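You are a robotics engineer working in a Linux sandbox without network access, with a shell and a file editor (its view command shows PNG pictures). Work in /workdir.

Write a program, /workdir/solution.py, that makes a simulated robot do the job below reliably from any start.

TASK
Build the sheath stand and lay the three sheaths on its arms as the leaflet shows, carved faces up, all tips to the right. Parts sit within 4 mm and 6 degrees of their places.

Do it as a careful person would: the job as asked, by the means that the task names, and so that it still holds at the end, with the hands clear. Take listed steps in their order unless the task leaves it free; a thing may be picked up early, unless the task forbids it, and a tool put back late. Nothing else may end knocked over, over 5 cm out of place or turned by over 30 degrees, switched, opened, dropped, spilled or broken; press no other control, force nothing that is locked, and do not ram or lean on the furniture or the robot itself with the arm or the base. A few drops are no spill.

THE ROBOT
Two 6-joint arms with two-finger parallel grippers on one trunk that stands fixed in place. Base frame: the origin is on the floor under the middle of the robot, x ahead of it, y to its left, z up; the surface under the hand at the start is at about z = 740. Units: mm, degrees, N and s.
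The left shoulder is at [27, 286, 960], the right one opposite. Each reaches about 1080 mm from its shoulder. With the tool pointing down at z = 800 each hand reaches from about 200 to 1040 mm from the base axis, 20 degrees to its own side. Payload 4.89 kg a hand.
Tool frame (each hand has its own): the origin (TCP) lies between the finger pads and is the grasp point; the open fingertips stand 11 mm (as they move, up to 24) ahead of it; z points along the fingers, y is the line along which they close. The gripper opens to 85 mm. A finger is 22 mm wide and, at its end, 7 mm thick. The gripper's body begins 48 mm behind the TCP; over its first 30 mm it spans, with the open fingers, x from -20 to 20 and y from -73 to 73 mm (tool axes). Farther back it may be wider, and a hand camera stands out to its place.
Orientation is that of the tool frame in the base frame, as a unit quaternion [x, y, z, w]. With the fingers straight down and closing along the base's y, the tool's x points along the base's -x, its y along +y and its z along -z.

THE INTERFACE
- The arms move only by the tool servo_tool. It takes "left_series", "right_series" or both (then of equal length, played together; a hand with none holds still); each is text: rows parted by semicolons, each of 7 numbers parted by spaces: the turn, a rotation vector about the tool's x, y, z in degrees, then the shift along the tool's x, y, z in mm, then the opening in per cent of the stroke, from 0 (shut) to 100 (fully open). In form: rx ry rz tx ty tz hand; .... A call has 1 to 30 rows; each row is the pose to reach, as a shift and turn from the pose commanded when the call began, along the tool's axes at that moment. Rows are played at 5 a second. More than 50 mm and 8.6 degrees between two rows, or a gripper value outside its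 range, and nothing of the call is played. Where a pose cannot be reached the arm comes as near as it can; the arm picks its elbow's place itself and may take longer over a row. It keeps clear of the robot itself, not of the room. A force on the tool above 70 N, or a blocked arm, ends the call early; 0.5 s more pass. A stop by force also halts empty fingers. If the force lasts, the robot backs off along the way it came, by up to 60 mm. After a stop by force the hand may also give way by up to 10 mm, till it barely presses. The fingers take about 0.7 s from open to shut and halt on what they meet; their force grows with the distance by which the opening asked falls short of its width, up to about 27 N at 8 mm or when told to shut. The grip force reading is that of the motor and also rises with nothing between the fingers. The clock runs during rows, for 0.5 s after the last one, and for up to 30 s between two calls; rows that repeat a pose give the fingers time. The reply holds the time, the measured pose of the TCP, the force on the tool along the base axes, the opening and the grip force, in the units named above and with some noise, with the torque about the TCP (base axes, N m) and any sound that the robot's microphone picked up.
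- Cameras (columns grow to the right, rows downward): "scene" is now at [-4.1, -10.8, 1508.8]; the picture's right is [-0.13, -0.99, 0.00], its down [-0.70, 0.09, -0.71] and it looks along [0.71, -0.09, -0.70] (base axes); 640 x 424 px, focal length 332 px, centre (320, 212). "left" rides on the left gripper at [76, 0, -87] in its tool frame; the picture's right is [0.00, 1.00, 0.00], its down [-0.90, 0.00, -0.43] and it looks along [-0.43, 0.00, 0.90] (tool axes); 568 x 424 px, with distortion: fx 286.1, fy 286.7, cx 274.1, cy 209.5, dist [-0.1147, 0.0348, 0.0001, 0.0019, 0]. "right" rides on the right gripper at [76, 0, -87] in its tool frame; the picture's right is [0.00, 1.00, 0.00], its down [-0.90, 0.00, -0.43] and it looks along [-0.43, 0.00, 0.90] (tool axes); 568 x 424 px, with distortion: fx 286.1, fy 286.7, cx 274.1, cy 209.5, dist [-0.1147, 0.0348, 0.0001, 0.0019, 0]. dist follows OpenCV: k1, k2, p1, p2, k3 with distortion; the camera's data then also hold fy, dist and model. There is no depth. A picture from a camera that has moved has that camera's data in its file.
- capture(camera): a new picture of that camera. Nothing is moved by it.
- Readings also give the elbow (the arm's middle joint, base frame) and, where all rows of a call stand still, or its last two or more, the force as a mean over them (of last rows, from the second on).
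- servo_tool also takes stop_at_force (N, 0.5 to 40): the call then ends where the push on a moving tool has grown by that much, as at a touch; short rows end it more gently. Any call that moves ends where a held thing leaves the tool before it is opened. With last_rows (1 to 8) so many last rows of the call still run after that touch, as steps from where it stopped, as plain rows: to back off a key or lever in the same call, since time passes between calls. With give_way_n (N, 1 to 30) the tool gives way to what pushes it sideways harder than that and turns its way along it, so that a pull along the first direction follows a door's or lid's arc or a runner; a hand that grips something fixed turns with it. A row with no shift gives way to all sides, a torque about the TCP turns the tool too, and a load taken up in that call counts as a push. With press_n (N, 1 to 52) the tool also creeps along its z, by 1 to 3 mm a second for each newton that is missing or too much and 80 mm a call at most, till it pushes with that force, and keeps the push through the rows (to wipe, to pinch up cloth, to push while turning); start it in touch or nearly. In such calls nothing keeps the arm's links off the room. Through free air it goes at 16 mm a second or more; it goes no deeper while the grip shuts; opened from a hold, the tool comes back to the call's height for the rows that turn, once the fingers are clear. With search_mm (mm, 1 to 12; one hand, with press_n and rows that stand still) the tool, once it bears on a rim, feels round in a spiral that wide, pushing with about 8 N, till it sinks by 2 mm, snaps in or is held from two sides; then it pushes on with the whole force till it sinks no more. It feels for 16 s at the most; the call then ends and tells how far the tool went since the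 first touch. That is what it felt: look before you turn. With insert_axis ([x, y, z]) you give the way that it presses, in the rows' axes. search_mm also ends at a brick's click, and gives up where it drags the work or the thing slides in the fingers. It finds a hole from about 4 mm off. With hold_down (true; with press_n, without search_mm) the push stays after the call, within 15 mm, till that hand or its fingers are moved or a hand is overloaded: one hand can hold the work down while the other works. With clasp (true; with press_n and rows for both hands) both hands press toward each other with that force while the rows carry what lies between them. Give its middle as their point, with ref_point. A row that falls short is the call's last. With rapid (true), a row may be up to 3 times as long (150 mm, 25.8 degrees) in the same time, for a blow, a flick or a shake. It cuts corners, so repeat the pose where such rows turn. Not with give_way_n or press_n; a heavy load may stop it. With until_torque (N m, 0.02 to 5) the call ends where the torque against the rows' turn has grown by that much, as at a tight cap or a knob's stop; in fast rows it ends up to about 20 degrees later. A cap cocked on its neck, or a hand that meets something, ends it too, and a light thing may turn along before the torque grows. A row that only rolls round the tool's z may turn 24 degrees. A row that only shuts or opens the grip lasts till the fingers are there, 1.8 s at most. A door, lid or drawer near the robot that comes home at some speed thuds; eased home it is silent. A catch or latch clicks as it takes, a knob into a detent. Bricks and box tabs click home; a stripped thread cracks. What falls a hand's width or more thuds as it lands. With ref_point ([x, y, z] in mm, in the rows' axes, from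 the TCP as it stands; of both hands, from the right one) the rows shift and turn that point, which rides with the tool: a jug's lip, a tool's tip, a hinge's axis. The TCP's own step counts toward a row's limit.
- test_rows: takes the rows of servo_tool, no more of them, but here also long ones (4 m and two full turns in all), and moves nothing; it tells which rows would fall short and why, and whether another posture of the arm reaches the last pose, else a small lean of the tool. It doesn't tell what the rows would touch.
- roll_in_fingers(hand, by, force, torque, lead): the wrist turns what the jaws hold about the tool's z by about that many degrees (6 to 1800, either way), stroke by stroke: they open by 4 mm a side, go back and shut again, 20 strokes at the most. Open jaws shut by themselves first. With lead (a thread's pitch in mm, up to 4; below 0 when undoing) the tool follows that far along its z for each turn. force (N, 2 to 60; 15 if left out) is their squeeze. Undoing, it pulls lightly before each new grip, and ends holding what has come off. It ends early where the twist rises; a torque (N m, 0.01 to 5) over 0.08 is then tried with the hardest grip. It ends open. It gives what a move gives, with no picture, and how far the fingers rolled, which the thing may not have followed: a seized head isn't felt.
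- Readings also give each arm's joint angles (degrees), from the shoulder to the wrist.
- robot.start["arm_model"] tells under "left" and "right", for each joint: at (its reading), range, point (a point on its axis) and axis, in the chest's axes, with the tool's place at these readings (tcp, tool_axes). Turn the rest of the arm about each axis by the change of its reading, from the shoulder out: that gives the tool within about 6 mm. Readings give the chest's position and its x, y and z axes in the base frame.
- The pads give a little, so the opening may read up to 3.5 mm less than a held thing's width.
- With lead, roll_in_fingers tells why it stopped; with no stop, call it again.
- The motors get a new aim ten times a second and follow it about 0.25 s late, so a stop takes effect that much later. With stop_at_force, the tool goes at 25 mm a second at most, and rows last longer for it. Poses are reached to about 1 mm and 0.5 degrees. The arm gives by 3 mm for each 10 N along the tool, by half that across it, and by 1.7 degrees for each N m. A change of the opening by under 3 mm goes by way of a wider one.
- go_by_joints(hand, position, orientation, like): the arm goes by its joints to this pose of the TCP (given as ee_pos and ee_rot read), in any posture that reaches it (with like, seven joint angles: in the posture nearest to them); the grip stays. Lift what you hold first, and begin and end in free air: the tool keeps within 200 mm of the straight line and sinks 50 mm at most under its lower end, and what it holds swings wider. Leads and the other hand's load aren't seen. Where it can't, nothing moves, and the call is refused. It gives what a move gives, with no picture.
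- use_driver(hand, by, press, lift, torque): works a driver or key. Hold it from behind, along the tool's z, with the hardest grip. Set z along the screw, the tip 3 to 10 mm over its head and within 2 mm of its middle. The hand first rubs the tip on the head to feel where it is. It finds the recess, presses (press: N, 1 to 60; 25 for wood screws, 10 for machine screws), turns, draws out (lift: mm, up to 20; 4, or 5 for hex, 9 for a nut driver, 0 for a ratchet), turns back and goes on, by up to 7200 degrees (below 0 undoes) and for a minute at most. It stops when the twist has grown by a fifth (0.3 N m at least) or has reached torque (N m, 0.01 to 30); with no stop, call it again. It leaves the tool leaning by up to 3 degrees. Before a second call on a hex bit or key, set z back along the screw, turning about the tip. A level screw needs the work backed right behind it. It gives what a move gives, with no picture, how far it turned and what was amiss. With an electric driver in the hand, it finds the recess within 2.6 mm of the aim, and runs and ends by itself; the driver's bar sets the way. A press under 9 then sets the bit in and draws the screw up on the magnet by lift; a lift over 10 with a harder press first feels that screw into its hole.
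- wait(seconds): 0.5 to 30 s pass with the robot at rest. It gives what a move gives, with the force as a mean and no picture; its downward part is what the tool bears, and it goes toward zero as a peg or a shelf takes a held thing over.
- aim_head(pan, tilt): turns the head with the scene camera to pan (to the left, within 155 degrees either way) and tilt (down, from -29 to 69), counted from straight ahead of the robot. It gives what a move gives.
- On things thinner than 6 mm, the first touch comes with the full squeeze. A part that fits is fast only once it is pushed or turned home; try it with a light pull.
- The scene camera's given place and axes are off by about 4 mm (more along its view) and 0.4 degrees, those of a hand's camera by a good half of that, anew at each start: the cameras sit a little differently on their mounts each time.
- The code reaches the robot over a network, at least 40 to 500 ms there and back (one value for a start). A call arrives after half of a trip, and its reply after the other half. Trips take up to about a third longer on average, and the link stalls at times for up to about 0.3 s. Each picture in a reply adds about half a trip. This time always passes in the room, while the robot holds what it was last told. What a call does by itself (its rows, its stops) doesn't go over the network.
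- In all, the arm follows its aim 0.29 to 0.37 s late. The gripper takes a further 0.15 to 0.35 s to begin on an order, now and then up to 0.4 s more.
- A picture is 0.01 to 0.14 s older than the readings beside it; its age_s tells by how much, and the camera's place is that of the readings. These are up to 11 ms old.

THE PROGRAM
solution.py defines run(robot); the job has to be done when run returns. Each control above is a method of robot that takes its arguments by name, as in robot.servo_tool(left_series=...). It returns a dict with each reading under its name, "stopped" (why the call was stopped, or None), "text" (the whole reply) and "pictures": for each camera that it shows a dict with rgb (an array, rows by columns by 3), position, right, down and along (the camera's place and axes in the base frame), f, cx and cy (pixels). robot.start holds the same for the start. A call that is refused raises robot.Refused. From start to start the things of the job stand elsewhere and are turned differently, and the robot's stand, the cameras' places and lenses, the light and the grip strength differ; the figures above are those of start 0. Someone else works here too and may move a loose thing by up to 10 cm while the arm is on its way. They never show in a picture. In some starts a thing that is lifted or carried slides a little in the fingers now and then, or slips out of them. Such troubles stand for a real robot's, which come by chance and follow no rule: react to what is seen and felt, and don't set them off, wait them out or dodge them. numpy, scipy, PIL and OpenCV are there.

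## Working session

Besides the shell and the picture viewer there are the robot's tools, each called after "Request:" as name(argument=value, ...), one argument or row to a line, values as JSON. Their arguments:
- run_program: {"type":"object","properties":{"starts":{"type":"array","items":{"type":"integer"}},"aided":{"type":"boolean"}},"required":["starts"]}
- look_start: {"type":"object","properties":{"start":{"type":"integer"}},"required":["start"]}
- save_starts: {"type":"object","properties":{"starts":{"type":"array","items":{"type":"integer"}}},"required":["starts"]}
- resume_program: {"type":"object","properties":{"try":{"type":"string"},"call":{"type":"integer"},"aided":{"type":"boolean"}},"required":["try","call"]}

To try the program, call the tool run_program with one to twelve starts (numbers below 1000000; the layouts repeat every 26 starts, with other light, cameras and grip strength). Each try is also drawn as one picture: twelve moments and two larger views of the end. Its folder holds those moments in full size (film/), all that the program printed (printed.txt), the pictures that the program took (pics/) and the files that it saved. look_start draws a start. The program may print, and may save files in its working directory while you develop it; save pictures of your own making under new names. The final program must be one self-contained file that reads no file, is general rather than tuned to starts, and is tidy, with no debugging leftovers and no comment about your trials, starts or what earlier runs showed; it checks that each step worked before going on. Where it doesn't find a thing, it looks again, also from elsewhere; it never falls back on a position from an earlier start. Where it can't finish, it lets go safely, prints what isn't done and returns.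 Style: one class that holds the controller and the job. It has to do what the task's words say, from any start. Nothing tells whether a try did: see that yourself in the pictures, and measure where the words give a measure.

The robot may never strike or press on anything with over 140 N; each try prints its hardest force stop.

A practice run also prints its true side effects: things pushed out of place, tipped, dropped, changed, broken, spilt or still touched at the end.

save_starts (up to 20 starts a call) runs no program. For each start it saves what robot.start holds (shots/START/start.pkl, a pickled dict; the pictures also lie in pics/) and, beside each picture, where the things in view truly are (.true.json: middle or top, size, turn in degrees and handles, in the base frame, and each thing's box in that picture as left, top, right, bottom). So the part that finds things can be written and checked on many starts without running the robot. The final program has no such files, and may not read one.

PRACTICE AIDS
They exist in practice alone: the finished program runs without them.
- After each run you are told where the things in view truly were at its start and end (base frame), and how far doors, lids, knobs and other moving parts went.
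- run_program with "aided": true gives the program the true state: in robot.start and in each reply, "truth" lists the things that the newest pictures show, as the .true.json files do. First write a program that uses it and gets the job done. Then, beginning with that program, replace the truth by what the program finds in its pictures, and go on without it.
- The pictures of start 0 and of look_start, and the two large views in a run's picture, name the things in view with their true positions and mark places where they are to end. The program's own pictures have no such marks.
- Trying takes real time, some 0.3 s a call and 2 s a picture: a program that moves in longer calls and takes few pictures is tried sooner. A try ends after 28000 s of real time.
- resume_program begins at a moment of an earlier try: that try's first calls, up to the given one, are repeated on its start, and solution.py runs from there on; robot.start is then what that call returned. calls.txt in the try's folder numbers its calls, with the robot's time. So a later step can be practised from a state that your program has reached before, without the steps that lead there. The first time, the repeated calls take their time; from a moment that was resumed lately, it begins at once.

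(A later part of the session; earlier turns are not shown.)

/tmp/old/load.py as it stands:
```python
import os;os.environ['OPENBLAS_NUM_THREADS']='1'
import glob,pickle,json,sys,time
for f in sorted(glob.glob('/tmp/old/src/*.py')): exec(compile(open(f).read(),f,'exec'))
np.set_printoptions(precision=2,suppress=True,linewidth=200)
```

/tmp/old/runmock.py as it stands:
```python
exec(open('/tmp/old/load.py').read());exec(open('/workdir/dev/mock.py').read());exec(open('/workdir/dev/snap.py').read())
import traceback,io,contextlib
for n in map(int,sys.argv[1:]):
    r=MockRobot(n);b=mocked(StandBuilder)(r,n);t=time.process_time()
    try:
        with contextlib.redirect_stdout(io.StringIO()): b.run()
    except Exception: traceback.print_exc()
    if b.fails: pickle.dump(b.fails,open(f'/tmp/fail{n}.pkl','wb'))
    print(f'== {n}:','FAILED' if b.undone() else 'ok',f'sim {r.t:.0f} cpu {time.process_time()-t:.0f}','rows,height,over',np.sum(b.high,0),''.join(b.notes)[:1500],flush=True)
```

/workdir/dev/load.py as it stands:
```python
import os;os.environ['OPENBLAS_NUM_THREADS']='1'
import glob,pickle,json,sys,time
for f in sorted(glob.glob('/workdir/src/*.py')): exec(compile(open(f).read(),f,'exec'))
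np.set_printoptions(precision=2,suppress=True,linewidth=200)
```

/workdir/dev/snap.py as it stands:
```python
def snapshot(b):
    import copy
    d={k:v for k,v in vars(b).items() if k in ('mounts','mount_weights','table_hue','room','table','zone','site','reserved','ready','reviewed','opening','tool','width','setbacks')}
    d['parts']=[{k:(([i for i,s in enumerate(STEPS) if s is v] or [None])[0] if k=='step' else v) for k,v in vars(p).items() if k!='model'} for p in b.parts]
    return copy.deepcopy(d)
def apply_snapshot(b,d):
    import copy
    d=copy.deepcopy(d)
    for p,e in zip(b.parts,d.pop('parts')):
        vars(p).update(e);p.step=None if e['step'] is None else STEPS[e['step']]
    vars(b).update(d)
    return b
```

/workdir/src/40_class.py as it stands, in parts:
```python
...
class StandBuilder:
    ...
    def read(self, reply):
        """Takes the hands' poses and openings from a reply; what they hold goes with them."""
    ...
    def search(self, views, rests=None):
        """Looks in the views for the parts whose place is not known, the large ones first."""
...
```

```bash
cd /workdir; sed -n 55,150p runs/026_start173/calls.txt | awk '{printf "%s:%s:%s ", $1,$2,substr($4,1,3)}'; echo; cat dev/logs.py | head -70; cat build.sh; cat dev/dbg.py
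```

```text
55:119.9:cap 56:121.5:ser 57:122.6:ser 58:126.7:ser 59:126.8:cap 60:126.8:cap 61:128.5:ser 62:130.2:ser 63:130.2:cap 64:130.3:cap 65:134.5:ser 66:134.6:cap 67:137.1:ser 68:138.2:ser 69:140.3:ser 70:141.8:ser 71:143.5:ser 72:147.4:ser 73:150.0:ser 74:156.0:ser 75:156.0:cap 76:156.1:cap 77:158.0:ser 78:159.1:ser 79:161.2:ser 80:162.5:ser 81:163.8:ser 82:165.3:ser 83:169.3:ser 84:173.2:ser 85:173.2:cap 86:173.3:cap 87:175.1:ser 88:176.2:ser 89:177.3:ser 90:178.4:ser 91:180.6:ser 92:181.7:ser 93:181.7:cap 94:181.8:cap 95:183.4:ser 96:184.6:ser 97:185.7:ser 98:187.5:ser 99:188.8:ser 100:188.8:cap 101:188.9:cap 102:190.5:ser 103:191.6:ser 104:192.7:ser 105:193.8:ser 106:197.3:ser 107:198.4:ser 108:199.8:ser 109:200.8:ser 110:202.0:ser 111:203.1:ser 112:204.8:ser 113:207.1:ser 114:209.0:ser 115:211.1:ser 116:211.2:cap 117:211.3:cap 118:213.3:ser 119:214.4:ser 120:215.5:ser 121:216.6:ser 122:218.8:ser 123:220.1:ser 124:220.2:cap 125:220.2:cap 126:222.3:ser 127:223.8:ser 128:224.7:ser 129:228.4:ser 130:229.6:ser 131:233.9:ser 132:233.9:cap 133:234.0:cap 134:235.7:ser 135:239.0:ser 136:243.8:ser 137:246.9:ser 138:247.0:cap 139:247.1:cap 140:248.9:ser 141:251.0:ser 142:252.5:ser 143:254.0:ser 144:255.5:ser 145:258.6:ser 146:258.6:cap 147:260.2:ser 148:263.9:ser 149:265.2:ser 150:267.1:ser 
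exec(open('/workdir/dev/load.py').read());exec(open('/workdir/dev/snap.py').read())
def load(run,name='log'):
    f=sorted(glob.glob(f'/workdir/runs/{run}*/{name}.pkl'))[-1];L=[]
    with open(f,'rb') as h:
        while True:
            try: x=pickle.load(h)
            except EOFError: break
            L+=x if isinstance(x,list) else [x]
    return L
def V(e,mount=None):
    s=e['snap'];h=e['hand']
    return make_view(e['picture'],h,s['mounts'][h] if mount is None else mount,s['table_hue'][h],s['tool'],np.concatenate([limbs(k,s['tool'][k][None],s['width'][k])[0] for k in HANDS]))
class Fake:
    def __init__(s,snap):
        s.start={}
        for h in HANDS: s.start.update({h+'_ee_pos':snap['tool'][h][:3,3],h+'_ee_rot':Rotation.from_matrix(snap['tool'][h][:3,:3]).as_quat(),h+'_grip_width':snap['width'][h],h+'_contact_force':[0,0,0]})
def state(e): return apply_snapshot(StandBuilder(Fake(e['snap'])),e['snap'])
def draw(v,items,scale=2,gain=1.2,crop=None):
    im=cv2.resize(np.clip(v.rgb[:,:,::-1]*gain,0,255).astype('u1'),None,fx=scale,fy=scale,interpolation=cv2.INTER_CUBIC)
    for model,T,screens in items:
        i=edges_seen(model,T,v.T[:3,3],np.concatenate([screens,v.body]))[0]
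        if not len(i): continue
        for p in (project(v,carry(inverse(v.T)@T,model.points[i]))+.5)*scale-.5:
            if np.abs(p).max()<9999: cv2.circle(im,(int(round(p[0])),int(round(p[1]))),0 if scale<2 else 1,(0,255,0),-1)
    return im
def show(b,v,**k): return draw(v,[(p.model,p.T,b.things(p)) for p in b.parts if p.T is not None],**k)
def sheet(ims,n,name='a'):
    ims=list(ims)
    while len(ims)%n: ims.append(ims[0]*0)
    cv2.imwrite(f'/workdir/v/{name}.png',np.vstack([np.hstack(ims[i:i+n]) for i in range(0,len(ims),n)]))
def lines(v,segs,at,half=55,scale=9,gain=1.1):
    im=cv2.resize(np.clip((v.rgb[:,:,::-1]/255.)**.6*255*gain,0,255).astype('u1'),None,fx=scale,fy=scale,interpolation=cv2.INTER_CUBIC)
    for T,a,b in segs:
        Q=carry(inverse(v.T)@T,np.linspace(a,b,8))
        if Q[:,2].min()<10: continue
        P=(project(v,Q)+.5)*scale-.5
        cv2.polylines(im,[np.round(P*8).astype(np.int32)],False,(0,255,0),1,cv2.LINE_AA,3)
    c=np.clip(project(v,carry(inverse(v.T),at)),half,np.array([568,424])-half).astype(int)
    return im[(c[1]-half)*scale:(c[1]+half)*scale,(c[0]-half)*scale:(c[0]+half)*scale]
def segs_of(v,model,T,screens):
    i=edges_seen(model,T,v.T[:3,3],np.concatenate([screens,v.body]))[0]
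    return [(T,model.points[k]-model.along[k]*.6,model.points[k]+model.along[k]*.6) for k in i]
#!/bin/sh
# ./build.sh            final file;  ./build.sh dbg [extra.py]   with logging
cd /workdir; cat src/*.py > solution.py
[ "$1" = dbg ] && cat dev/snap.py dev/dbg.py $2 >> solution.py
python3 -m py_compile solution.py && rm -rf __pycache__

import pickle,time,traceback
def say(*a): print(*a,file=open('dbg.txt','a'),flush=True)
np.set_printoptions(precision=2,suppress=True,linewidth=250)
_fit=fit
LAST=Record(guesses=[])
def fit(guesses,*a,**k):
    r=_fit(guesses,*a,**k);LAST.guesses=guesses;return r
_refit=refit
def refit(*a):
    g=_refit(*a);LAST.best=g.score;return g
_ff=find_fallen
def find_fallen(model,views,screens,lump):
    r=_ff(model,views,screens,lump);b=sorted(r,key=lambda g:-g.score)[:1];say('   FALLEN lump',len(lump),lump.mean(0),[(round(g.score,2),g.T[:3,3],g.T[2,:3]) for g in b]);return r
_face=face_up
def face_up(g,v):
    r=_face(g,v)
    if r: say('     face',r)
    return r
def scores(): return ' '.join([f'{g.score:.2f}/{g.sight:.1f}' for g in LAST.guesses if g.sight>.3][:6])
class Tap:
    def __init__(s,robot): s.r=robot;s.start=robot.start;s.Refused=robot.Refused;s.n=0;s.last=None
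    def __getattr__(s,name):
        def call(**k):
            s.n+=1;r=getattr(s.r,name)(**k)
            if name=='capture': s.last=r
            return r
        return call
class Dbg(StandBuilder):
    def __init__(s,robot):
        s.truth=[];s.k=0;super().__init__(Tap(robot))
    def at(s): return f"[{s.reply['t']:.0f}s c{s.robot.n} v{s.k} cpu{time.process_time():.0f}]"
    def view(s,hand):
        v=super().view(hand);r=s.robot.last;s.truth=r.get('truth') or [];s.k+=1
        pickle.dump(dict(picture=r['pictures'][hand],hand=hand,truth=r.get('truth'),t=s.reply['t'],snap=snapshot(s),call=s.robot.n),open('log.pkl','ab'))
        return v
    def advance(s):
        pickle.dump(dict(call=s.robot.n,snap=snapshot(s),v=s.k),open('marks.pkl','ab'))
        try: super().advance()
        except (RuntimeError,s.robot.Refused) as e:
            say('!!!',s.at(),e,[f.name for f in traceback.extract_tb(e.__traceback__)][1:],scores());raise
        except Exception: say(traceback.format_exc());raise
    def recover(s):
        try: super().recover()
        except RuntimeError as e: say('!!! in recover',s.at(),e,[f.name for f in traceback.extract_tb(e.__traceback__)][1:]);raise
        except Exception: say(traceback.format_exc());raise
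    def look_for(s,part):
        say('   LOOK FOR',part.name,part.last,s.at());super().look_for(part)
        say('   FOUND',s.at(),None if part.T is None else (part.T[:3,3],part.T[2,:3]),scores())
        if part.T is not None: s.tell(part)
    def nudge(s,part):
        say('   NUDGE',part.name,part.T[:3,3],s.at());super().nudge(part);say('   NUDGED',part.T is None,part.last)
    def shift_stand(s,move,fixed):
        say('   SHIFT',move,s.base.T[:3,3],s.at());r=super().shift_stand(move,fixed);say('   SHIFTED',r,s.base.T[:3,3],s.reply['stopped']);return r
    def survey(s):
        super().survey();say('survey',s.at(),'missing',[p.name for p in s.missing()],'mounts',*[np.r_[M[:3,3],turn_of(M)] for M in s.mounts.values()],'leaflet',s.room[0][:,3])
    def mount(s,step):
        say('MOUNT',step.name,step.seat[:3,3],s.at());super().mount(step)
    def set_down(s,part,goals):
        say('SET DOWN',part.name,s.at());super().set_down(part,goals)
        if part.T is not None: say('   down at',part.T[:3,3],turn_of(part.T),scores());s.tell(part)
    def slide_base(s,plan):
        say('SLIDE',plan.move,plan.hand,s.at());super().slide_base(plan)
        if s.base.T is not None: say('   slid to',s.base.T[:3,3],turn_of(s.base.T),'wanted',plan.poses[-1][:3,3],turn_of(plan.poses[-1]),scores());s.tell(s.base)
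    def rock_in(s,part,step,aim):
        super().rock_in(part,step,aim);D=inverse(s.frame_of(step)@step.seat)@part.T;say('     rocked',D[:3,3],s.reply['stopped'] and 'STOP')
    def close_on(s,hand,part,place,grip,width):
        say('  close',hand,part.name,s.at(),'grip',grip[:3,3],grip[:3,2],grip[:3,1],scores());s.tell(part)
        super().close_on(hand,part,place,grip,width);say('     width',s.width[hand],'want',round(width,1),'F',s.reply[hand+'_contact_force'])
    def push(s,hand,shift,force,mm=1.5):
        a=s.tool[hand];r=super().push(hand,shift,force,mm)
        if r or np.linalg.norm(shift)<26: say('     push',round(np.linalg.norm(shift),1),'went',round(apart(a,s.tool[hand])[0],1),'STOP' if r else '','F',s.reply[hand+'_contact_force'])
        return r
    def check_hold(s,part,views):
        a=part.held;r=super().check_hold(part,views);say('     hold',r,f'{LAST.best:.2f}','moved',(inverse(a)@part.held)[:3,3],turn_of(inverse(a)@part.held));return r
    def align(s,part,step):
        super().align(part,step);D=inverse(s.frame_of(step)@step.seat)@part.T
        say('   align',s.at(),scores(),'part',D[:3,3],turn_of(D));s.tell(part)
    def inspect(s,steps,views):
        super().inspect(steps,views);say('   inspect',s.at(),scores())
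        for st in steps:
            p=s.sitter(st)
            if p: say('     ',p.name,p.sits,getattr(p,'miss',np.zeros(0)).ravel(),turn_of(inverse(s.base.T@p.seat)@p.T));s.tell(p,True)
    def lose(s,part):
        say('   LOST',part.name,s.at(),scores());super().lose(part)
    def tell(s,part,seat=False):
        near=[t for t in s.truth if part.name.split()[0] in t['name'].split() and np.linalg.norm(part.T[:3,3]-t['centre'])<25]
        for t in sorted(near,key=lambda t:np.linalg.norm(part.T[:3,3]-t['centre']))[:1]:
            extra=[]
            for b in s.truth:
                if seat and b['name']=='stand base': extra=['true off seat',carry(inverse(pose(b['centre'],EZ*b['yaw'])),np.array(t['centre'],float))-part.seat[:3,3],'dyaw',t['yaw']-b['yaw']]
            say('        truth-mine',t['centre']-part.T[:3,3],'tilt',t['tilt'],*extra)
def records(path):
    L=[]
    with open(path,'rb') as h:
        while True:
            try: L.append(pickle.load(h))
            except EOFError: return L
def restore(robot,run,call):
    import glob
    d=sorted(glob.glob(f'/workdir/runs/{run}*'))[-1]
    m=[m for m in records(d+'/marks.pkl') if m['call']==call][-1];e=records(d+'/log.pkl')[0]
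    if 'left_ee_pos' not in robot.start: robot.start=robot.wait(seconds=.5)
    b=apply_snapshot(Dbg(robot),m['snap']);b.read(robot.start);b.robot.n=call
    b.lens=make_view(e['picture'],e['hand'],np.eye(4),None,b.tool,b.arm('left'))
    return b
_righted=righted
def righted(guess,views):
    keep=LAST.guesses;T=_righted(guess,views)
    if apart(T,guess.T)[1]>90 and len(views)<8: say('   RIGHTED',guess.model.stuff,round(guess.score,2),guess.T[:3,3],[round(g.support,1) for g in LAST.guesses[:2]])
    LAST.guesses=keep
    return T
def run(robot):
    b=Dbg(robot);b.run();say('END',b.at(),[s.name for s in b.undone()])
```

```bash
cd /workdir; python3 - <<'E'
from PIL import Image, ImageDraw
import glob
def sheet(run,names,cols=4,out='v/a.png',scale=.75):
    ims=[Image.open(f'runs/{run}/pics/{n}.png').convert('RGB') for n in names]
    w,h=int(568*scale),int(424*scale)
    S=Image.new('RGB',(w*cols,h*((len(ims)+cols-1)//cols)))
    for k,(im,n) in enumerate(zip(ims,names)):
        im=im.resize((w,h)); ImageDraw.Draw(im).text((4,4),n,fill=(255,0,0)); S.paste(im,(k%cols*w,k//cols*h))
    S.save(out)
sheet('026_start173','094_left 095_right 105_left 106_right 114_left 115_right 122_left 123_right 140_left 141_right 149_left 150_right 158_left 159_right 165_left 166_right'.split())
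E
```

```text
(no output)
```

View /workdir/v/a.png

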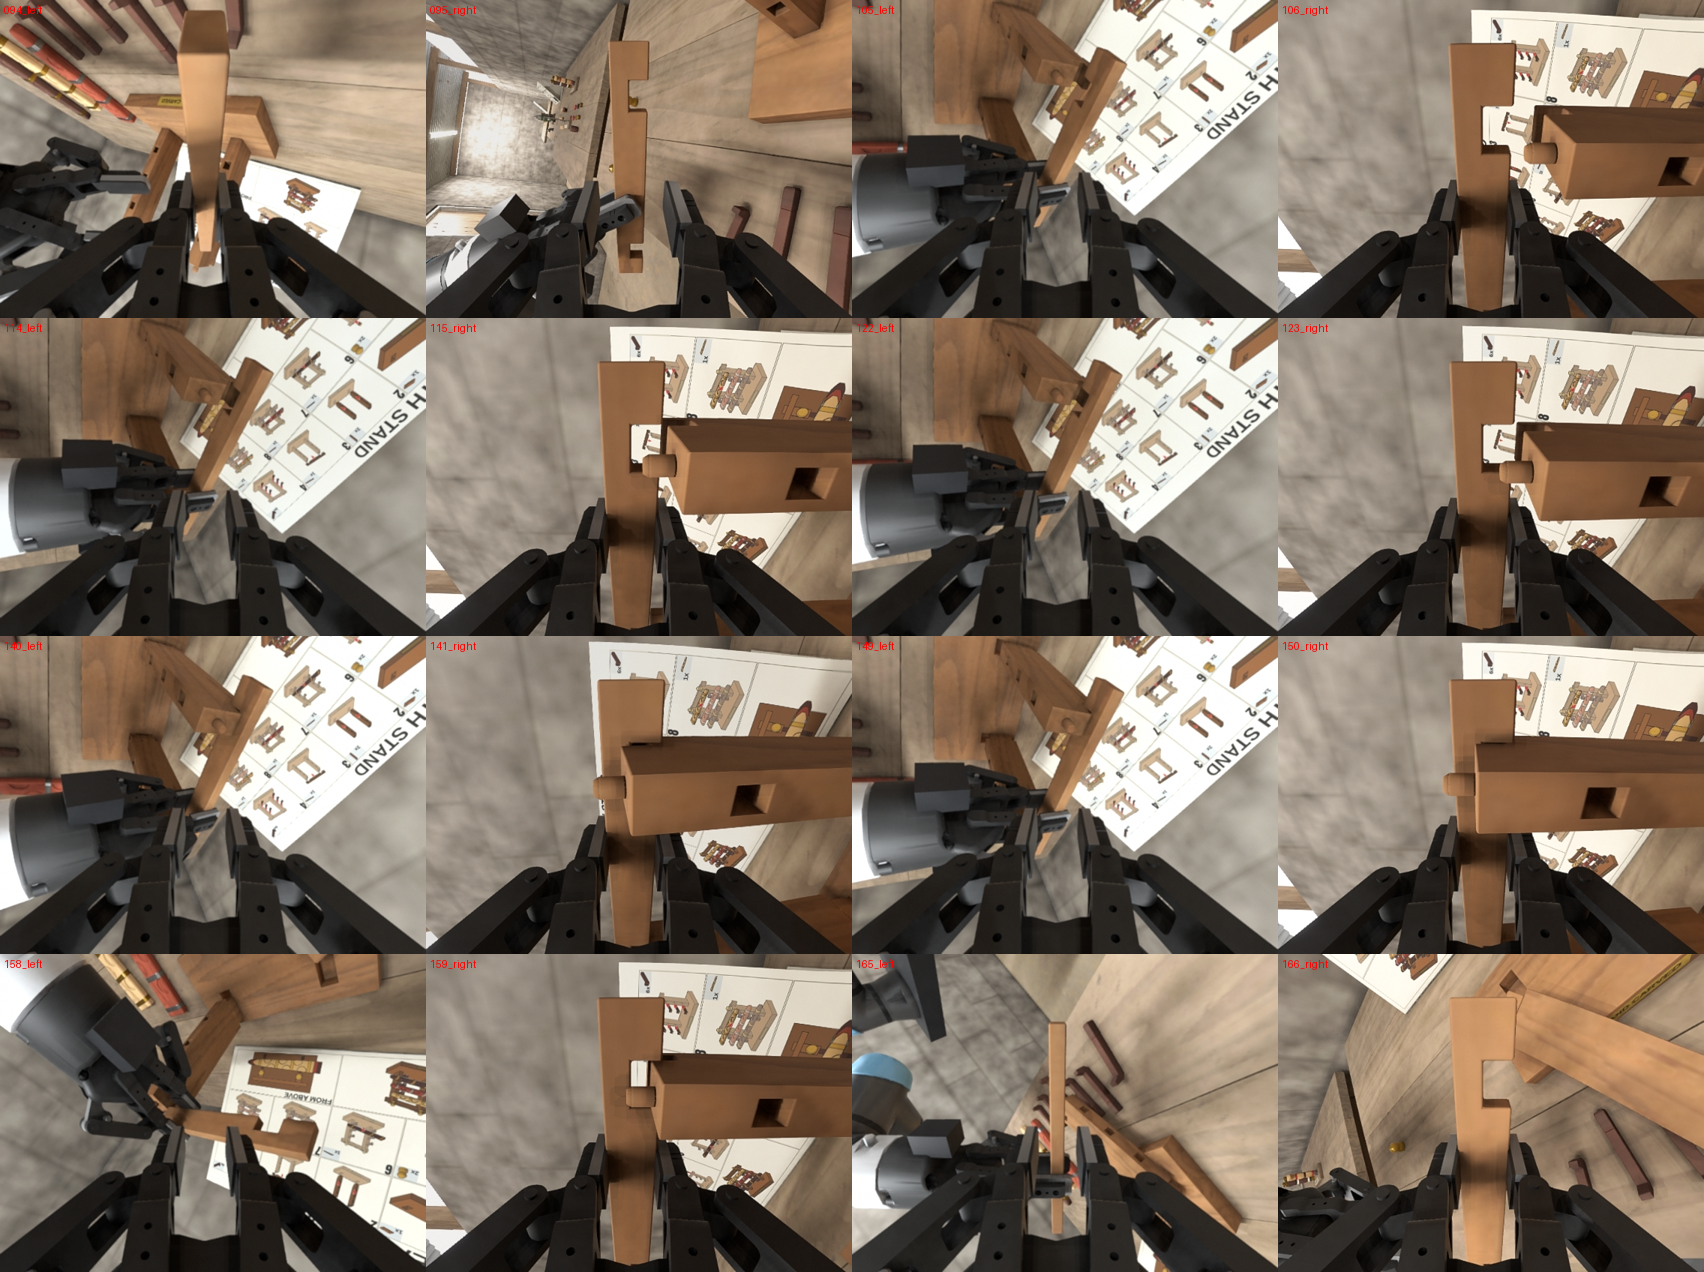

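```bash
cd /workdir; python3 - <<'E'
import glob,re
for f in sorted(glob.glob('runs/02[0-5]_start*/dbg.txt')):
    t=open(f).read()
    for m in re.finditer(r'MOUNT rail.*?(?=MOUNT|\Z)',t,re.S):
        s=m.group(0); s=s[s.find('align'):]
        out=[]
        for l in s.split('\n'):
            a=re.search(r'push ([\d.]+) went ([\d.]+) (STOP)? F (.*)',l)
            if a: out.append(f"{a[1]}/{a[2]}{'S' if a[3] else ''}")
            if 'rocked' in l: out.append('ROCK'+re.search(r'\[.*\].*',l)[0].replace('  ',' '))
            if 'align' in l: out.append('a')
            if '!!!' in l: out.append('!!!')
        if len(out)>3: print(f[5:17],' '.join(out))
E
ls runs/026_start188; cat runs/026_start188/printed.txt | cut -c1-150; cat dev/mock.py | head -80; cat dev/runmock.py
```

```text
024_start130 a 29.5/3.2S 29.7/5.3S a 29.6/3.5S 30.1/16.6S 5.5/4.7 ROCK[0.08 0.1 6.22] None 6.9/5.8 a
024_start131 a 30.3/16.9S 5.5/4.4 ROCK[ 0.85 -0.49 10.51] STOP 12.5/1.3S 29.9/3.3S a 30.6/17.0S 5.5/4.4 ROCK[ 0.86 -1.44 6.48] None 7.0/6.8 a
024_start132 a 29.6/15.9S 5.5/4.7S ROCK[ 0.45 -0.39 6.89] None 7.8/6.8 a
024_start133 a 30.3/18.3S 5.5/4.3 ROCK[ 0.22 -0.14 6.57] None 7.2/6.4 a
024_start135 a 29.5/3.2S 29.7/3.5S a 30.3/16.7S 5.5/4.9S ROCK[ 0.12 -0.25 6.92] None 7.8/6.9 a
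024_start136 a 29.0/15.2S 5.5/5.1S ROCK[0.51 0.14 6.86] None 7.4/6.9 a
024_start137 a 29.3/9.5S 29.6/23.4S a !!!
024_start137 a 29.7/14.9S 5.5/2.8S ROCK[ 0.93 -1.01 7.31] None 7.9/5.4S a
024_start138 a 29.7/15.7S 5.5/4.1 ROCK[-0.11 0.06 5.96] None 6.8/5.8 a
024_start139 a 30.1/17.0S 5.5/4.7 ROCK[-0.  -1.05 6.59] None 7.3/6.8 a
024_start140 a 29.8/4.8S 29.7/5.0S a 30.9/5.8S 30.1/4.6S a 29.8/12.0S 29.0/1.5S a 30.1/13.0S 5.5/0.6S ROCK[ 0.05 2.04 15.09] STOP 16.0/0.1S 29.9/13.1S 5.5/0.9S ROCK[ 0.17 1.92 15.34] STOP 16.1/0.4S a 30.0/18.4S 5.5/4.9 ROCK[-0.47 -0.72 11.16] STOP 11.8/0.0S 30.3/5.4S a 29.6/17.7S 5.5/5.0S ROCK[ 0.07 -1.91 11.88] STOP 12.7/0.3S 28.8/4.1S a 30.1/18.1S 5.5/4.9 ROCK[-0.03 -2.38 11.5 ] STOP 12.1/0.4S 29.3/4.4S !!!
024_start140 a 30.0/5.0S 29.8/4.8S a 29.9/17.8S 5.5/6.0 ROCK[ 0.5 -0.73 6.55] None 7.1/6.5 a
024_start146 a 29.5/16.0S 5.5/5.3 ROCK[-0.13 -0.57 6.37] None 6.9/6.4 a
024_start151 a 29.9/4.1S 29.7/3.0S a 29.8/16.6S 5.5/5.7 ROCK[-0.74 0.39 6.55] None 7.4/6.7 a
025_start152 a 29.8/16.6S 5.5/5.4 ROCK[-0.39 0.36 7.2 ] None 8.0/7.4 a
025_start153 a 29.4/16.1S 5.5/5.0 ROCK[ 0.52 -0.13 6.31] None 7.0/6.3 a
025_start154 a 30.2/9.3S 29.4/8.5S a 29.5/7.5S 30.6/8.8S a 29.6/12.3S 5.5/2.4S ROCK[-0.77 0.53 7.75] None 8.6/3.4S 29.5/11.6S a 29.8/18.5S 5.5/5.8 ROCK[-0.7  1.71 10.79] STOP 11.4/0.2S 30.3/12.4S a 29.2/17.9S 5.5/4.5 ROCK[-0.56 1.07 10.78] STOP 11.5/1.1S 30.3/19.1S 5.5/5.1 ROCK[-0.31 1.61 11.43] STOP 12.3/0.1S a 29.4/22.0S 29.5/10.8S a 29.8/14.7S 5.5/3.0S ROCK[-0.72 -0.18 8.5 ] None 9.6/0.2S 30.8/16.2S 5.5/3.3S ROCK[-0.38 -0.51 6.68] None 7.4/5.9 a
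025_start155 a 29.8/15.5S 5.5/4.4 ROCK[ 1.35 -0.45 4.66] None 5.2/4.3 a
025_start156 a 31.2/17.2S 5.5/4.3 ROCK[-0.23 -0.92 5.84] None 6.6/5.7 a
025_start157 a 29.8/6.5S 28.9/15.3S 5.5/4.1 ROCK[-0.39 0.28 6.57] None 7.2/6.7 a
025_start158 a 29.7/16.7S 5.5/4.7 ROCK[-1.43 -1.11 5.75] None 6.4/5.4 a
025_start159 a 29.8/16.6S 5.5/5.9 ROCK[ 0.25 -1.39 6.42] None 7.2/6.6 a
025_start160 a 28.1/16.0S 5.5/5.3S ROCK[0.9 0.41 7.52] None 8.1/7.7 a
025_start164 a 29.5/17.7S 5.5/4.3S ROCK[-0.89 -0.58 9.15] None 10.5/2.5S 30.2/9.5S a 29.7/16.2S 5.5/5.0S ROCK[-0.49 0.42 7.29] None 7.9/7.5 a
025_start165 a 29.3/16.5S 5.5/5.3 ROCK[-0.33 -0.52 6.21] None 7.0/5.9 a
calls.txt
film
film.png
pics
printed.txt
solution.py
Setback: the red sheath slipped out of the fingers
Setback: the base is not where it was
Setback: the fingers met something on their way to the base
Setback: the dark sheath had to be laid down for another grip
Setback: the dark sheath had to be laid down for another grip
Setback: the dark sheath had to be laid down for another grip
Setback: the dark sheath had to be laid down for another grip
Setback: the dark sheath had to be laid down for another grip
Setback: the dark sheath had to be laid down for another grip
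Setback: the dark sheath had to be laid down for another grip
Setback: the dark sheath had to be laid down for another grip
Setback: the dark sheath had to be laid down for another grip
Setback: the dark sheath had to be laid down for another grip
Not done: dark sheath, red sheath, pale sheath
"""Kinematic stand-in for the robot, with perception replaced by the true state."""
def layout(n,rng):
    T={}
    for f in glob.glob(f'/workdir/shots/{n%26}/pics/*.true.json'):
        for t in json.load(open(f))['things']: T[(t['name'],tuple(t['centre']))]=t
    out=[]
    for t in T.values():
        name=t['name'].replace('stand ','').replace('finished ','').replace('brass ','')
        if name not in KIT: continue
        if name=='upright': P=lying(KIT[name],EX*rng.choice([-1,1]),t['centre'],90-t['yaw'])
        else: P=pose(t['centre'],EZ*t['yaw']);P[2,3]=TABLE-KIT[name].corners[:,2].min()
        out.append([name,P])
    if n>=100:
        done=[]
        for e in sorted(out,key=lambda e:-KIT[e[0]].half.prod()):
            for k in range(3000):
                far=(35 if e[0] in('base','upright') or 'sheath' in e[0] else 60)*(1+k/300)
                spin=rng.uniform(-180,180) if e[0] in('rail','finial') or rng.random()<(.5 if e[0]=='base' else .2) and e[0]!='upright' else rng.uniform(-15,15)+180*(e[0]!='base')*rng.integers(2)
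                P=shifted(e[1],rng.uniform(-far,far,3)*(1,1,0));P[:3,:3]=pose(turn=EZ*spin)[:3,:3]@P[:3,:3]
                B=placed(P,KIT[e[0]].boxes);C=corners_of(B).reshape(-1,3)
                if C[:,0].min()>585 and C[:,0].max()<1120 and -660<C[:,1].min() and C[:,1].max()<660 and (not done or gaps(B[None],np.concatenate(done))[0]>14): break
            e[1]=P;done.append(B)
    base=[P for nm,P in out if nm=='base'][0].copy();base[1,3]=np.clip(base[1,3]*.5+rng.uniform(-30,30)*(n>=100),-70,70)
    C=corners_of(np.concatenate([placed(P,KIT[nm].boxes) for nm,P in out])).reshape(-1,3);base[1,3]=np.clip(base[1,3],C[:,1].max()-640,C[:,1].min()+640)
    B=np.concatenate([placed(P,KIT[nm].boxes) for nm,P in out]);C=corners_of(B).reshape(-1,3)
    near=C[np.abs(C[:,1]-base[1,3])<225]
    return out,pose((max(near[:,0].max()+18,1040,C[:,0].min()+440),base[1,3],TABLE))
class MockRobot:
    class Refused(Exception): pass
    def __init__(s,n):
        d=pickle.load(open(f'/workdir/shots/{n%26}/start.pkl','rb'));s.pic=d['pictures']['left']
        s.T={h:pose(d[h+'_ee_pos'],Rotation.from_quat(d[h+'_ee_rot']).as_matrix()) for h in HANDS};s.w=dict.fromkeys(HANDS,85.);s.t=0;s.calls=0;s.pics=0;s.closing=0
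        s.start=s.reply();s.ctl=None;s.trace=[]
    def reply(s):
        r=dict(t=round(s.t,1),stopped=None,text='')
        for h in HANDS: r.update({h+'_ee_pos':s.T[h][:3,3].copy(),h+'_ee_rot':Rotation.from_matrix(s.T[h][:3,:3]).as_quat(),h+'_grip_width':s.w[h],h+'_contact_force':[0,0,0],h+'_wrist_torque':[0,0,0]})
        return r
    def wait(s,seconds): s.t+=seconds;return s.reply()
    def servo_tool(s,**kw):
        s.calls+=1
        for h in HANDS:
            if h+'_series' not in kw: continue
            rows=np.array([r.split() for r in kw[h+'_series'].split(';')],float);assert len(rows)<=30
            P=[s.T[h]]+[s.T[h]@pose(r[3:6],r[:3]) for r in rows]
            for a,b in zip(P,P[1:]):
                far,turn=apart(a,b);assert far<=50 and turn<=8.6,(far,turn)
                assert leeway(joints(h,b))>-1,joints(h,b)
            s.T[h]=P[-1];w=rows[-1,6]*.85
            if w==0 and s.w[h]>0 and s.ctl.load_of(h) is None: s.w[h]=s.closing
            elif w>0: s.w[h]=w
        s.t+=len(rows)*.2+.8
        return s.reply()
def mocked(cls):
    class M(cls):
        def __init__(s,robot,n):
            super().__init__(robot);robot.ctl=s;s.n=n;s.notes=[];s.rng=np.random.default_rng(n);s.slid=0;s.high=[];s.fails=[]
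            c=robot.pic;s.lens=Record(rgb=c['rgb'],fx=c['f'],fy=c['fy'],cx=c['cx'],cy=c['cy'],dist=c['dist'])
        def view(s,hand): s.robot.pics+=1;return None
        def observe(s,views): pass
        global best_lying
        def best_lying(guess,view): return guess.T
        def check_hold(s,part,views):
            if s.n>=100 and s.rng.random()<.06 and s.slid<4 and part.T[2,3]>770 and gaps(placed(part.T,part.model.boxes)[None],s.things(part))[0]>2:
                k=min(1,part.model.half.max()/40);s.slid+=1
                part.held=pose((s.rng.uniform(-12,12)*k,0,s.rng.uniform(-2,5)*k),EY*s.rng.uniform(-18,18))@part.held;part.T=s.tool[part.hand]@part.held;s.notes.append('~')
            return 1
        def align(s,part,step): s.robot.pics+=2;s.check_hold(part,None)
        def vantages(s,hand,target,parts,*a):
            t=super().vantages(hand,target,[],*a);return t[s.rng.permutation(min(len(t),40))]
        def travel(s,hand,goal,beyond=()):
            part=s.load_of(hand)
            if part and s.n>=100 and s.rng.random()<.03:
                at=between(s.tool[hand],goal,s.rng.random())[:3,3];part.hand=None
                for k in range(999):
                    up=part.model.rests[s.rng.integers(len(part.model.rests))];P=lying(part.model,up,at+s.rng.normal(0,30+k/3,3),s.rng.uniform(0,360))
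                    if gaps(placed(P,part.model.boxes)[None],s.things(part))[0]>6 and P[0,3]>s.zone[0][0]+20: break
                part.T=P;s.notes.append(f'[DROP {P[0,3]:.0f},{P[1,3]:.0f} up{up.astype(int)}]');raise RuntimeError('slip')
            super().travel(hand,goal,beyond)
        def shed(s,part):
            super().shed(part);s.notes.append('[SHED]');part.T=lying(part.model,part.model.rests[0],part.last,0)
exec(open('/workdir/dev/load.py').read());exec(open('/workdir/dev/mock.py').read());exec(open('/workdir/dev/snap.py').read())
import traceback,io,contextlib
for n in map(int,sys.argv[1:]):
    r=MockRobot(n);b=mocked(StandBuilder)(r,n);t=time.process_time()
    try:
        with contextlib.redirect_stdout(io.StringIO()): b.run()
    except Exception: traceback.print_exc()
    if b.fails: pickle.dump(b.fails,open(f'/tmp/fail{n}.pkl','wb'))
    print(f'== {n}:','FAILED' if b.undone() else 'ok',f'sim {r.t:.0f} cpu {time.process_time()-t:.0f}','rows,height,over',np.sum(b.high,0),''.join(b.notes)[:1500],flush=True)
```

```bash
cd /workdir; cat src/35_grips.py
```

```text
# ---------------------------------------------------------------- grips and paths

DEPTH = 12.0                        # how far the fingertips reach past the point that they pinch
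PLAY = 12.0                         # how much wider than a part the fingers open
STANDOFF = 60.0                     # how far behind its grip a hand stops to look
LIFT = np.array([(0, 0, 20), (0, 0, 45)])


def backed(tools, distance):
    """Tool poses moved back along their own z."""
    return shifted(tools, -tools[..., :3, 2] * np.asarray(distance)[..., None])


def lowest(boxes):
    return (boxes[..., 2, 3] - (np.abs(boxes[..., 2, :3]) * boxes[..., 4]).sum(-1)).min(-1)


def subset(grips, index):
    return Record(tools=grips.tools[index], widths=grips.widths[index], costs=grips.costs[index])


@lru_cache(maxsize=None)
def grips_of(name):
    """Every way to pinch a part: the tool's poses in its frame, the widths, and how poor each grip is."""
    model, found = KIT[name], []
    for axis, width, points in model.pinches:
        slanted = axis.max() < 1
        for point, side, turn in product(points, (1, -1), range(0, 360, 10)):
            z = pose(turn=axis * turn)[:3, :3] @ (EX if slanted else np.roll(axis, 1))
            found.append((facing(z, axis * side, point + z * (DEPTH - fingertip(width))), width,
                          (np.linalg.norm(point - model.balance) / 40) ** 2 + 8 * slanted))
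    grips = Record(**{key: np.array(column) for key, column in zip(("tools", "widths", "costs"), zip(*found))})
    opened, shut = hands_at(grips.tools, grips.widths + PLAY), hands_at(grips.tools, grips.widths)
    grips = subset(grips, (gaps(opened, model.boxes, 3) > 2) & (gaps(shut[:, 4:], model.boxes, 3) > 0))
    count = len(model.twins) if len(model.twins) > 2 else 1
    return Record(tools=(model.twins[:count, None] @ grips.tools).reshape(-1, 4, 4),
                  widths=np.tile(grips.widths, count), costs=np.tile(grips.costs, count))


def grips_from_above(name, T):
    """The grips on a part at T that come from above, drawn back till the fingertips clear the table or the base."""
    grips = grips_of(name)
    tools, levels = T @ grips.tools, TABLE + np.array([[0], [2 * KIT["base"].half[2]]])
    steep, tips = -tools[:, 2, 2], lowest(hands_at(tools, grips.widths)[:, :4])
    back = np.maximum(levels + 1.5 - tips, 0) / np.maximum(steep, .01)
    usable = (back < DEPTH + 2) & (steep > [[.6], [.25]])
    grips, back = subset(grips, np.nonzero(usable)[1]), back[usable]
    grips.tools, grips.costs = backed(grips.tools, back), grips.costs * 4 + (back / 9) ** 2
    return grips


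def way_out(part, fixed):
    """Shifts by which a lying part comes free: straight up, or else low, out from under what is above it."""
    def squeeze(way):
        shifts = np.concatenate([np.linspace(a, b, 4) for a, b in zip([0 * EZ, *way], way)])
        room = gaps(placed(np.array([shifted(part.T, shift) for shift in shifts]), part.model.boxes), fixed, 4)
        return max(room[0] - room.min(), 2)

    turns = sorted(range(0, 360, 30), key=lambda turn: abs(turn - 180))
    return min([LIFT] + [np.outer((0, 35, 70, 70), heading(turn)) + np.outer((4, 4, 4, 45), EZ) for turn in turns],
               key=squeeze)


def pokes(spots):
    """Tool poses, turned and tilted in many ways, with the lower edge of the shut fingertips at one of the spots."""
    tools = np.array([pose(turn=EZ * turn) @ pose(turn=EY * tilt) @ facing(-EZ, EY)
                      @ pose((-11 * np.sign(tilt), 0, -fingertip(0)))
                      for turn in range(0, 360, 20) for tilt in range(-68, 69, 15)])
    return np.concatenate([shifted(tools, spot) for spot in spots])


def spots_behind(part, move):
    """Places for a fingertip that is to push a lying part along."""
    points, back = carry(part.T, part.model.points), -unit(move)
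    middle = carry(part.T, part.model.balance)
    reach = ((points - middle) @ back)[np.abs((points - middle) @ np.cross(EZ, back)) < 11].max()
    return [(*(middle + back * (reach + gap))[:2], points[:, 2].min() + 2) for gap in (17, 30)]


def spots_on(part):
    """Places along the top of a lying part for a fingertip that is to draw it along."""
    points, long = carry(part.T, part.model.points), part.T[:3, part.model.half.argmax()] * part.model.half.max()
    return [(*spot[:2], points[np.hypot(*(points - spot).T[:2]) < 30, 2].max())
            for spot in part.T[:3, 3] + np.outer((0, -.4, .4, -.8, .8), long)]


def clearance(boxes, fixed, limit=20.0):
    """Gap between each set of limbs and the fixed boxes or the table, less a margin for all but the fingers."""
    return np.min([gaps(boxes[:, :4], fixed, limit), gaps(boxes[:, 4:-5], fixed, limit + 2) - 2,
                   gaps(boxes[:, -5:], fixed, limit + 8) - 8, lowest(boxes[:, 4:]) - TABLE - 5], axis=0)


def room_at(hand, tools, widths, fixed, limit=20.0):
    """An arm's clearance at each tool pose; far below 0 where that is out of reach or in the table."""
    boxes = limbs(hand, tools, widths)
    possible = (leeway(joints(hand, tools)) > 0) & (lowest(boxes[:, :4]) > TABLE)
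    return np.where(possible, clearance(boxes, fixed, limit), -99)


def strain(hand, tools, widths, way, fixed, costs, enough=40, least=1.0):
    """The costs plus a charge for each tight place; infinite where there is less than the least room.

    At each pose the hand has to come or go along its fingers while they are open, and along the
    shifts of the way while they are shut. Only the most promising poses are examined.
    """
    ends = [tools, backed(tools, STANDOFF), shifted(tools, way[-1])]
    slack = np.min([leeway(joints(hand, end)) for end in ends], axis=0)
    costs = np.where(slack > 1 + least, costs + 8 / np.maximum(slack, 1), np.inf)
    order = np.argsort(costs)[:np.isfinite(costs).sum()]
    result = np.full(len(costs), np.inf)
    for start in range(0, min(len(order), 6000), 150):
        index, gap = order[start:start + 150], 20.0
        for shift, back, extra in ([(0, b, PLAY) for b in (0, 20, 40, STANDOFF)] + [(s, 0, 0) for s in (0, *way)]):
            if len(index):
                poses = backed(shifted(tools[index], shift), back)
                gap = np.minimum(gap, room_at(hand, poses, widths[index] + extra, fixed))
                index, gap = index[gap > least], gap[gap > least]
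        result[index] = costs[index] + 10 / (gap + 1)
        if np.isfinite(result).sum() >= enough:
            break
    return result


def crowding(grips, grip, width):
    """The grips' costs, with a charge for coming near the other hand, which has a grip on the same part."""
    other = np.concatenate([hands_at(backed(grip, back), width + extra)
                            for back, extra in ((0, 0), (0, PLAY), (30, PLAY), (STANDOFF, PLAY))])
    gap = np.min([gaps(hands_at(backed(grips.tools, back), grips.widths + PLAY), other, 40)
                  for back in (0, STANDOFF)], axis=0)
    return np.where(gap > 12, grips.costs + 40 / np.maximum(gap, 1), np.inf)


def effort(a, b):
    """Rough seconds that an arm needs between two sets of joint angles."""
    return np.linalg.norm((a - b) * (1.6, 1.6, 1.2, 1, 1, .8), axis=-1) / 40


def sweep(hand, a, b, mm, degrees):
    """Tool poses from one set of joint angles to another, in steps no longer than those given."""
    probe = posture(hand, np.linspace(a, b, 13))[0]
    far, turn = apart(probe[:-1], probe[1:])
    count = max(int(np.ceil(12 * max(far.max() / mm, turn.max() / degrees))), 1)
    return posture(hand, np.linspace(a, b, count + 1))[0]


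def straight(A, B, mm=40.0, degrees=7.5):
    """Tool poses along the straight line from A to B, without A."""
    far, turn = apart(A, B)
    count = max(int(np.ceil(max(far / mm, turn / degrees))), 1)
    return [between(A, B, (k + 1) / count) for k in range(count)]


def slides(T, moves, count):
    """Poses (n, count, 4, 4) of a part that slides from T by each move (x, y, turn); the shift is done early."""
    shares = np.linspace(0, 1, count)
    turns = Rotation.from_rotvec(np.outer(moves[:, 2, None] * shares, EZ), degrees=True).as_matrix()
    poses = np.tile(T, (len(moves), count, 1, 1))
    poses[..., :3, :3] = turns.reshape(-1, count, 3, 3) @ T[:3, :3]
    poses[..., :2, 3] += moves[:, None, :2] * np.minimum(2.5 * shares, 1)[:, None]
    return poses


def grazes(ways, fixed):
    """Which ways, each a row of boxes, come near the fixed boxes, and nearer than they begin."""
    return gaps(ways, fixed, 20) < gaps(ways[:, :1], fixed, 20) - 2


def route(hand, start, goal, width, fixed, margin, load=(), front=0, lane=0):
    """Tool poses of a free way from start to goal for a hand, or None.

    Its load, boxes in the tool's frame, is kept over the table, which begins at x = front. As far as
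    can be it goes low and along x = lane, where a fall does least harm.
    """
    def room(tools):
        boxes = limbs(hand, tools, width)
        gap, tips = clearance(boxes, fixed), lowest(boxes[:, :4]) - TABLE
        if len(load):
            loads = placed(tools, load)
            gap = np.min([gap, gaps(loads, fixed, 20), lowest(loads) - TABLE, loads[..., 0, 3].mean(1) - front], axis=0)
        return np.min([gap, tips, np.maximum(tips - 15, 1)], axis=0)

    def free(a, b):
        tools = sweep(hand, a, b, 12, 4)
        ways = [np.add(*apart(end, tools)) for end in (start, goal)]
        needed = np.minimum(margin, np.min([gap - 1 + way / 8 for gap, way in zip(end_gaps, ways)], axis=0))
        return (room(tools) >= needed).all()

    end_gaps = np.minimum(room(np.array([start, goal])), 10)
    side, halfway = MIRROR[hand][1, 1], between(start, goal, .5)
    stops = [start, goal]
    stops += [shifted(backed(end, back), shift) for end in (start, goal) for back in (0, 70)
              for shift in ((0, 0, 0), (0, 0, 50), (0, 0, 130), (0, 0, 240), (-70, 0, 40), (-30, 120 * side, 90))]
    if margin < 15:
        stops += [shifted(end, heading(turn) * 80) for end in (start, goal) for turn in range(0, 360, 45)]
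        stops += [backed(end, back) for end in (start, goal) for back in (35, 130)]
    stops += [shifted(halfway, (x, 0, z)) for x in (0, -90) for z in (80, 200)]
    stops += [pose((x, y * side, 1080), end[:3, :3])
              for x, y in product((600, 710), (150, 400)) for end in (start, goal, PARKED[hand])]
    for turned, end, height in product((start, halfway, goal), (start, goal), (45, 90)) if len(load) else ():
        boxes, y = placed(turned, load), placed(end, load)[:, 1, 3].mean()
        floor = lowest(np.concatenate([boxes, hands_at(turned, width)]))
        stops.append(shifted(turned, np.subtract((lane, y, TABLE + height), (*boxes[:, :2, 3].mean(0), floor))))
    q = joints(hand, np.array(stops))
    q = q[(leeway(q) > 1) & (room(np.array(stops)) > min(margin, 5)) | (np.arange(len(q)) < 2)]
    lengths, known = effort(q[:, None], q) + .3, set()
    if len(load):
        loads = placed(posture(hand, np.linspace(q[:, None], q[None], 7)[1::2].reshape(-1, 6))[0], load)
        peril = np.abs(lowest(loads) - TABLE) / 100 * (1 + ((loads[..., 0, 3].mean(1) - lane) / 100) ** 2)
        lengths *= 1 + peril.reshape(3, len(q), len(q)).mean(0)
    for _ in range(900):
        before = dijkstra(lengths, indices=1, return_predecessors=True)[1]
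        if before[0] < 0:
            return None
        path = [0]
        while path[-1] != 1:
            path.append(before[path[-1]])
        for i, j in zip(path, path[1:]):
            if (i, j) not in known and not free(q[i], q[j]):
                lengths[i, j] = lengths[j, i] = np.inf
                break
            known.add((i, j))
        else:
            return [T for i, j in zip(path, path[1:]) for T in sweep(hand, q[i], q[j], 42, 7.6)[1:]]
    return None


def camera_at(hand, place, turn, pitch):
    """Tool pose that has its camera at the place, turned about the vertical and pitched forward from straight down.

    The figures are those for the left hand; the right hand gets the mirror image.
    """
    T = pose(turn=EZ * turn) @ pose(turn=-EY * pitch) @ facing(-EZ, EY)
    return MIRROR[hand] @ shifted(T, place - carry(T, CAMERA[:3, 3])) @ MIRROR[hand]


PARKED = {hand: camera_at(hand, (480, 380, 1160), 0, 5) for hand in HANDS}
```

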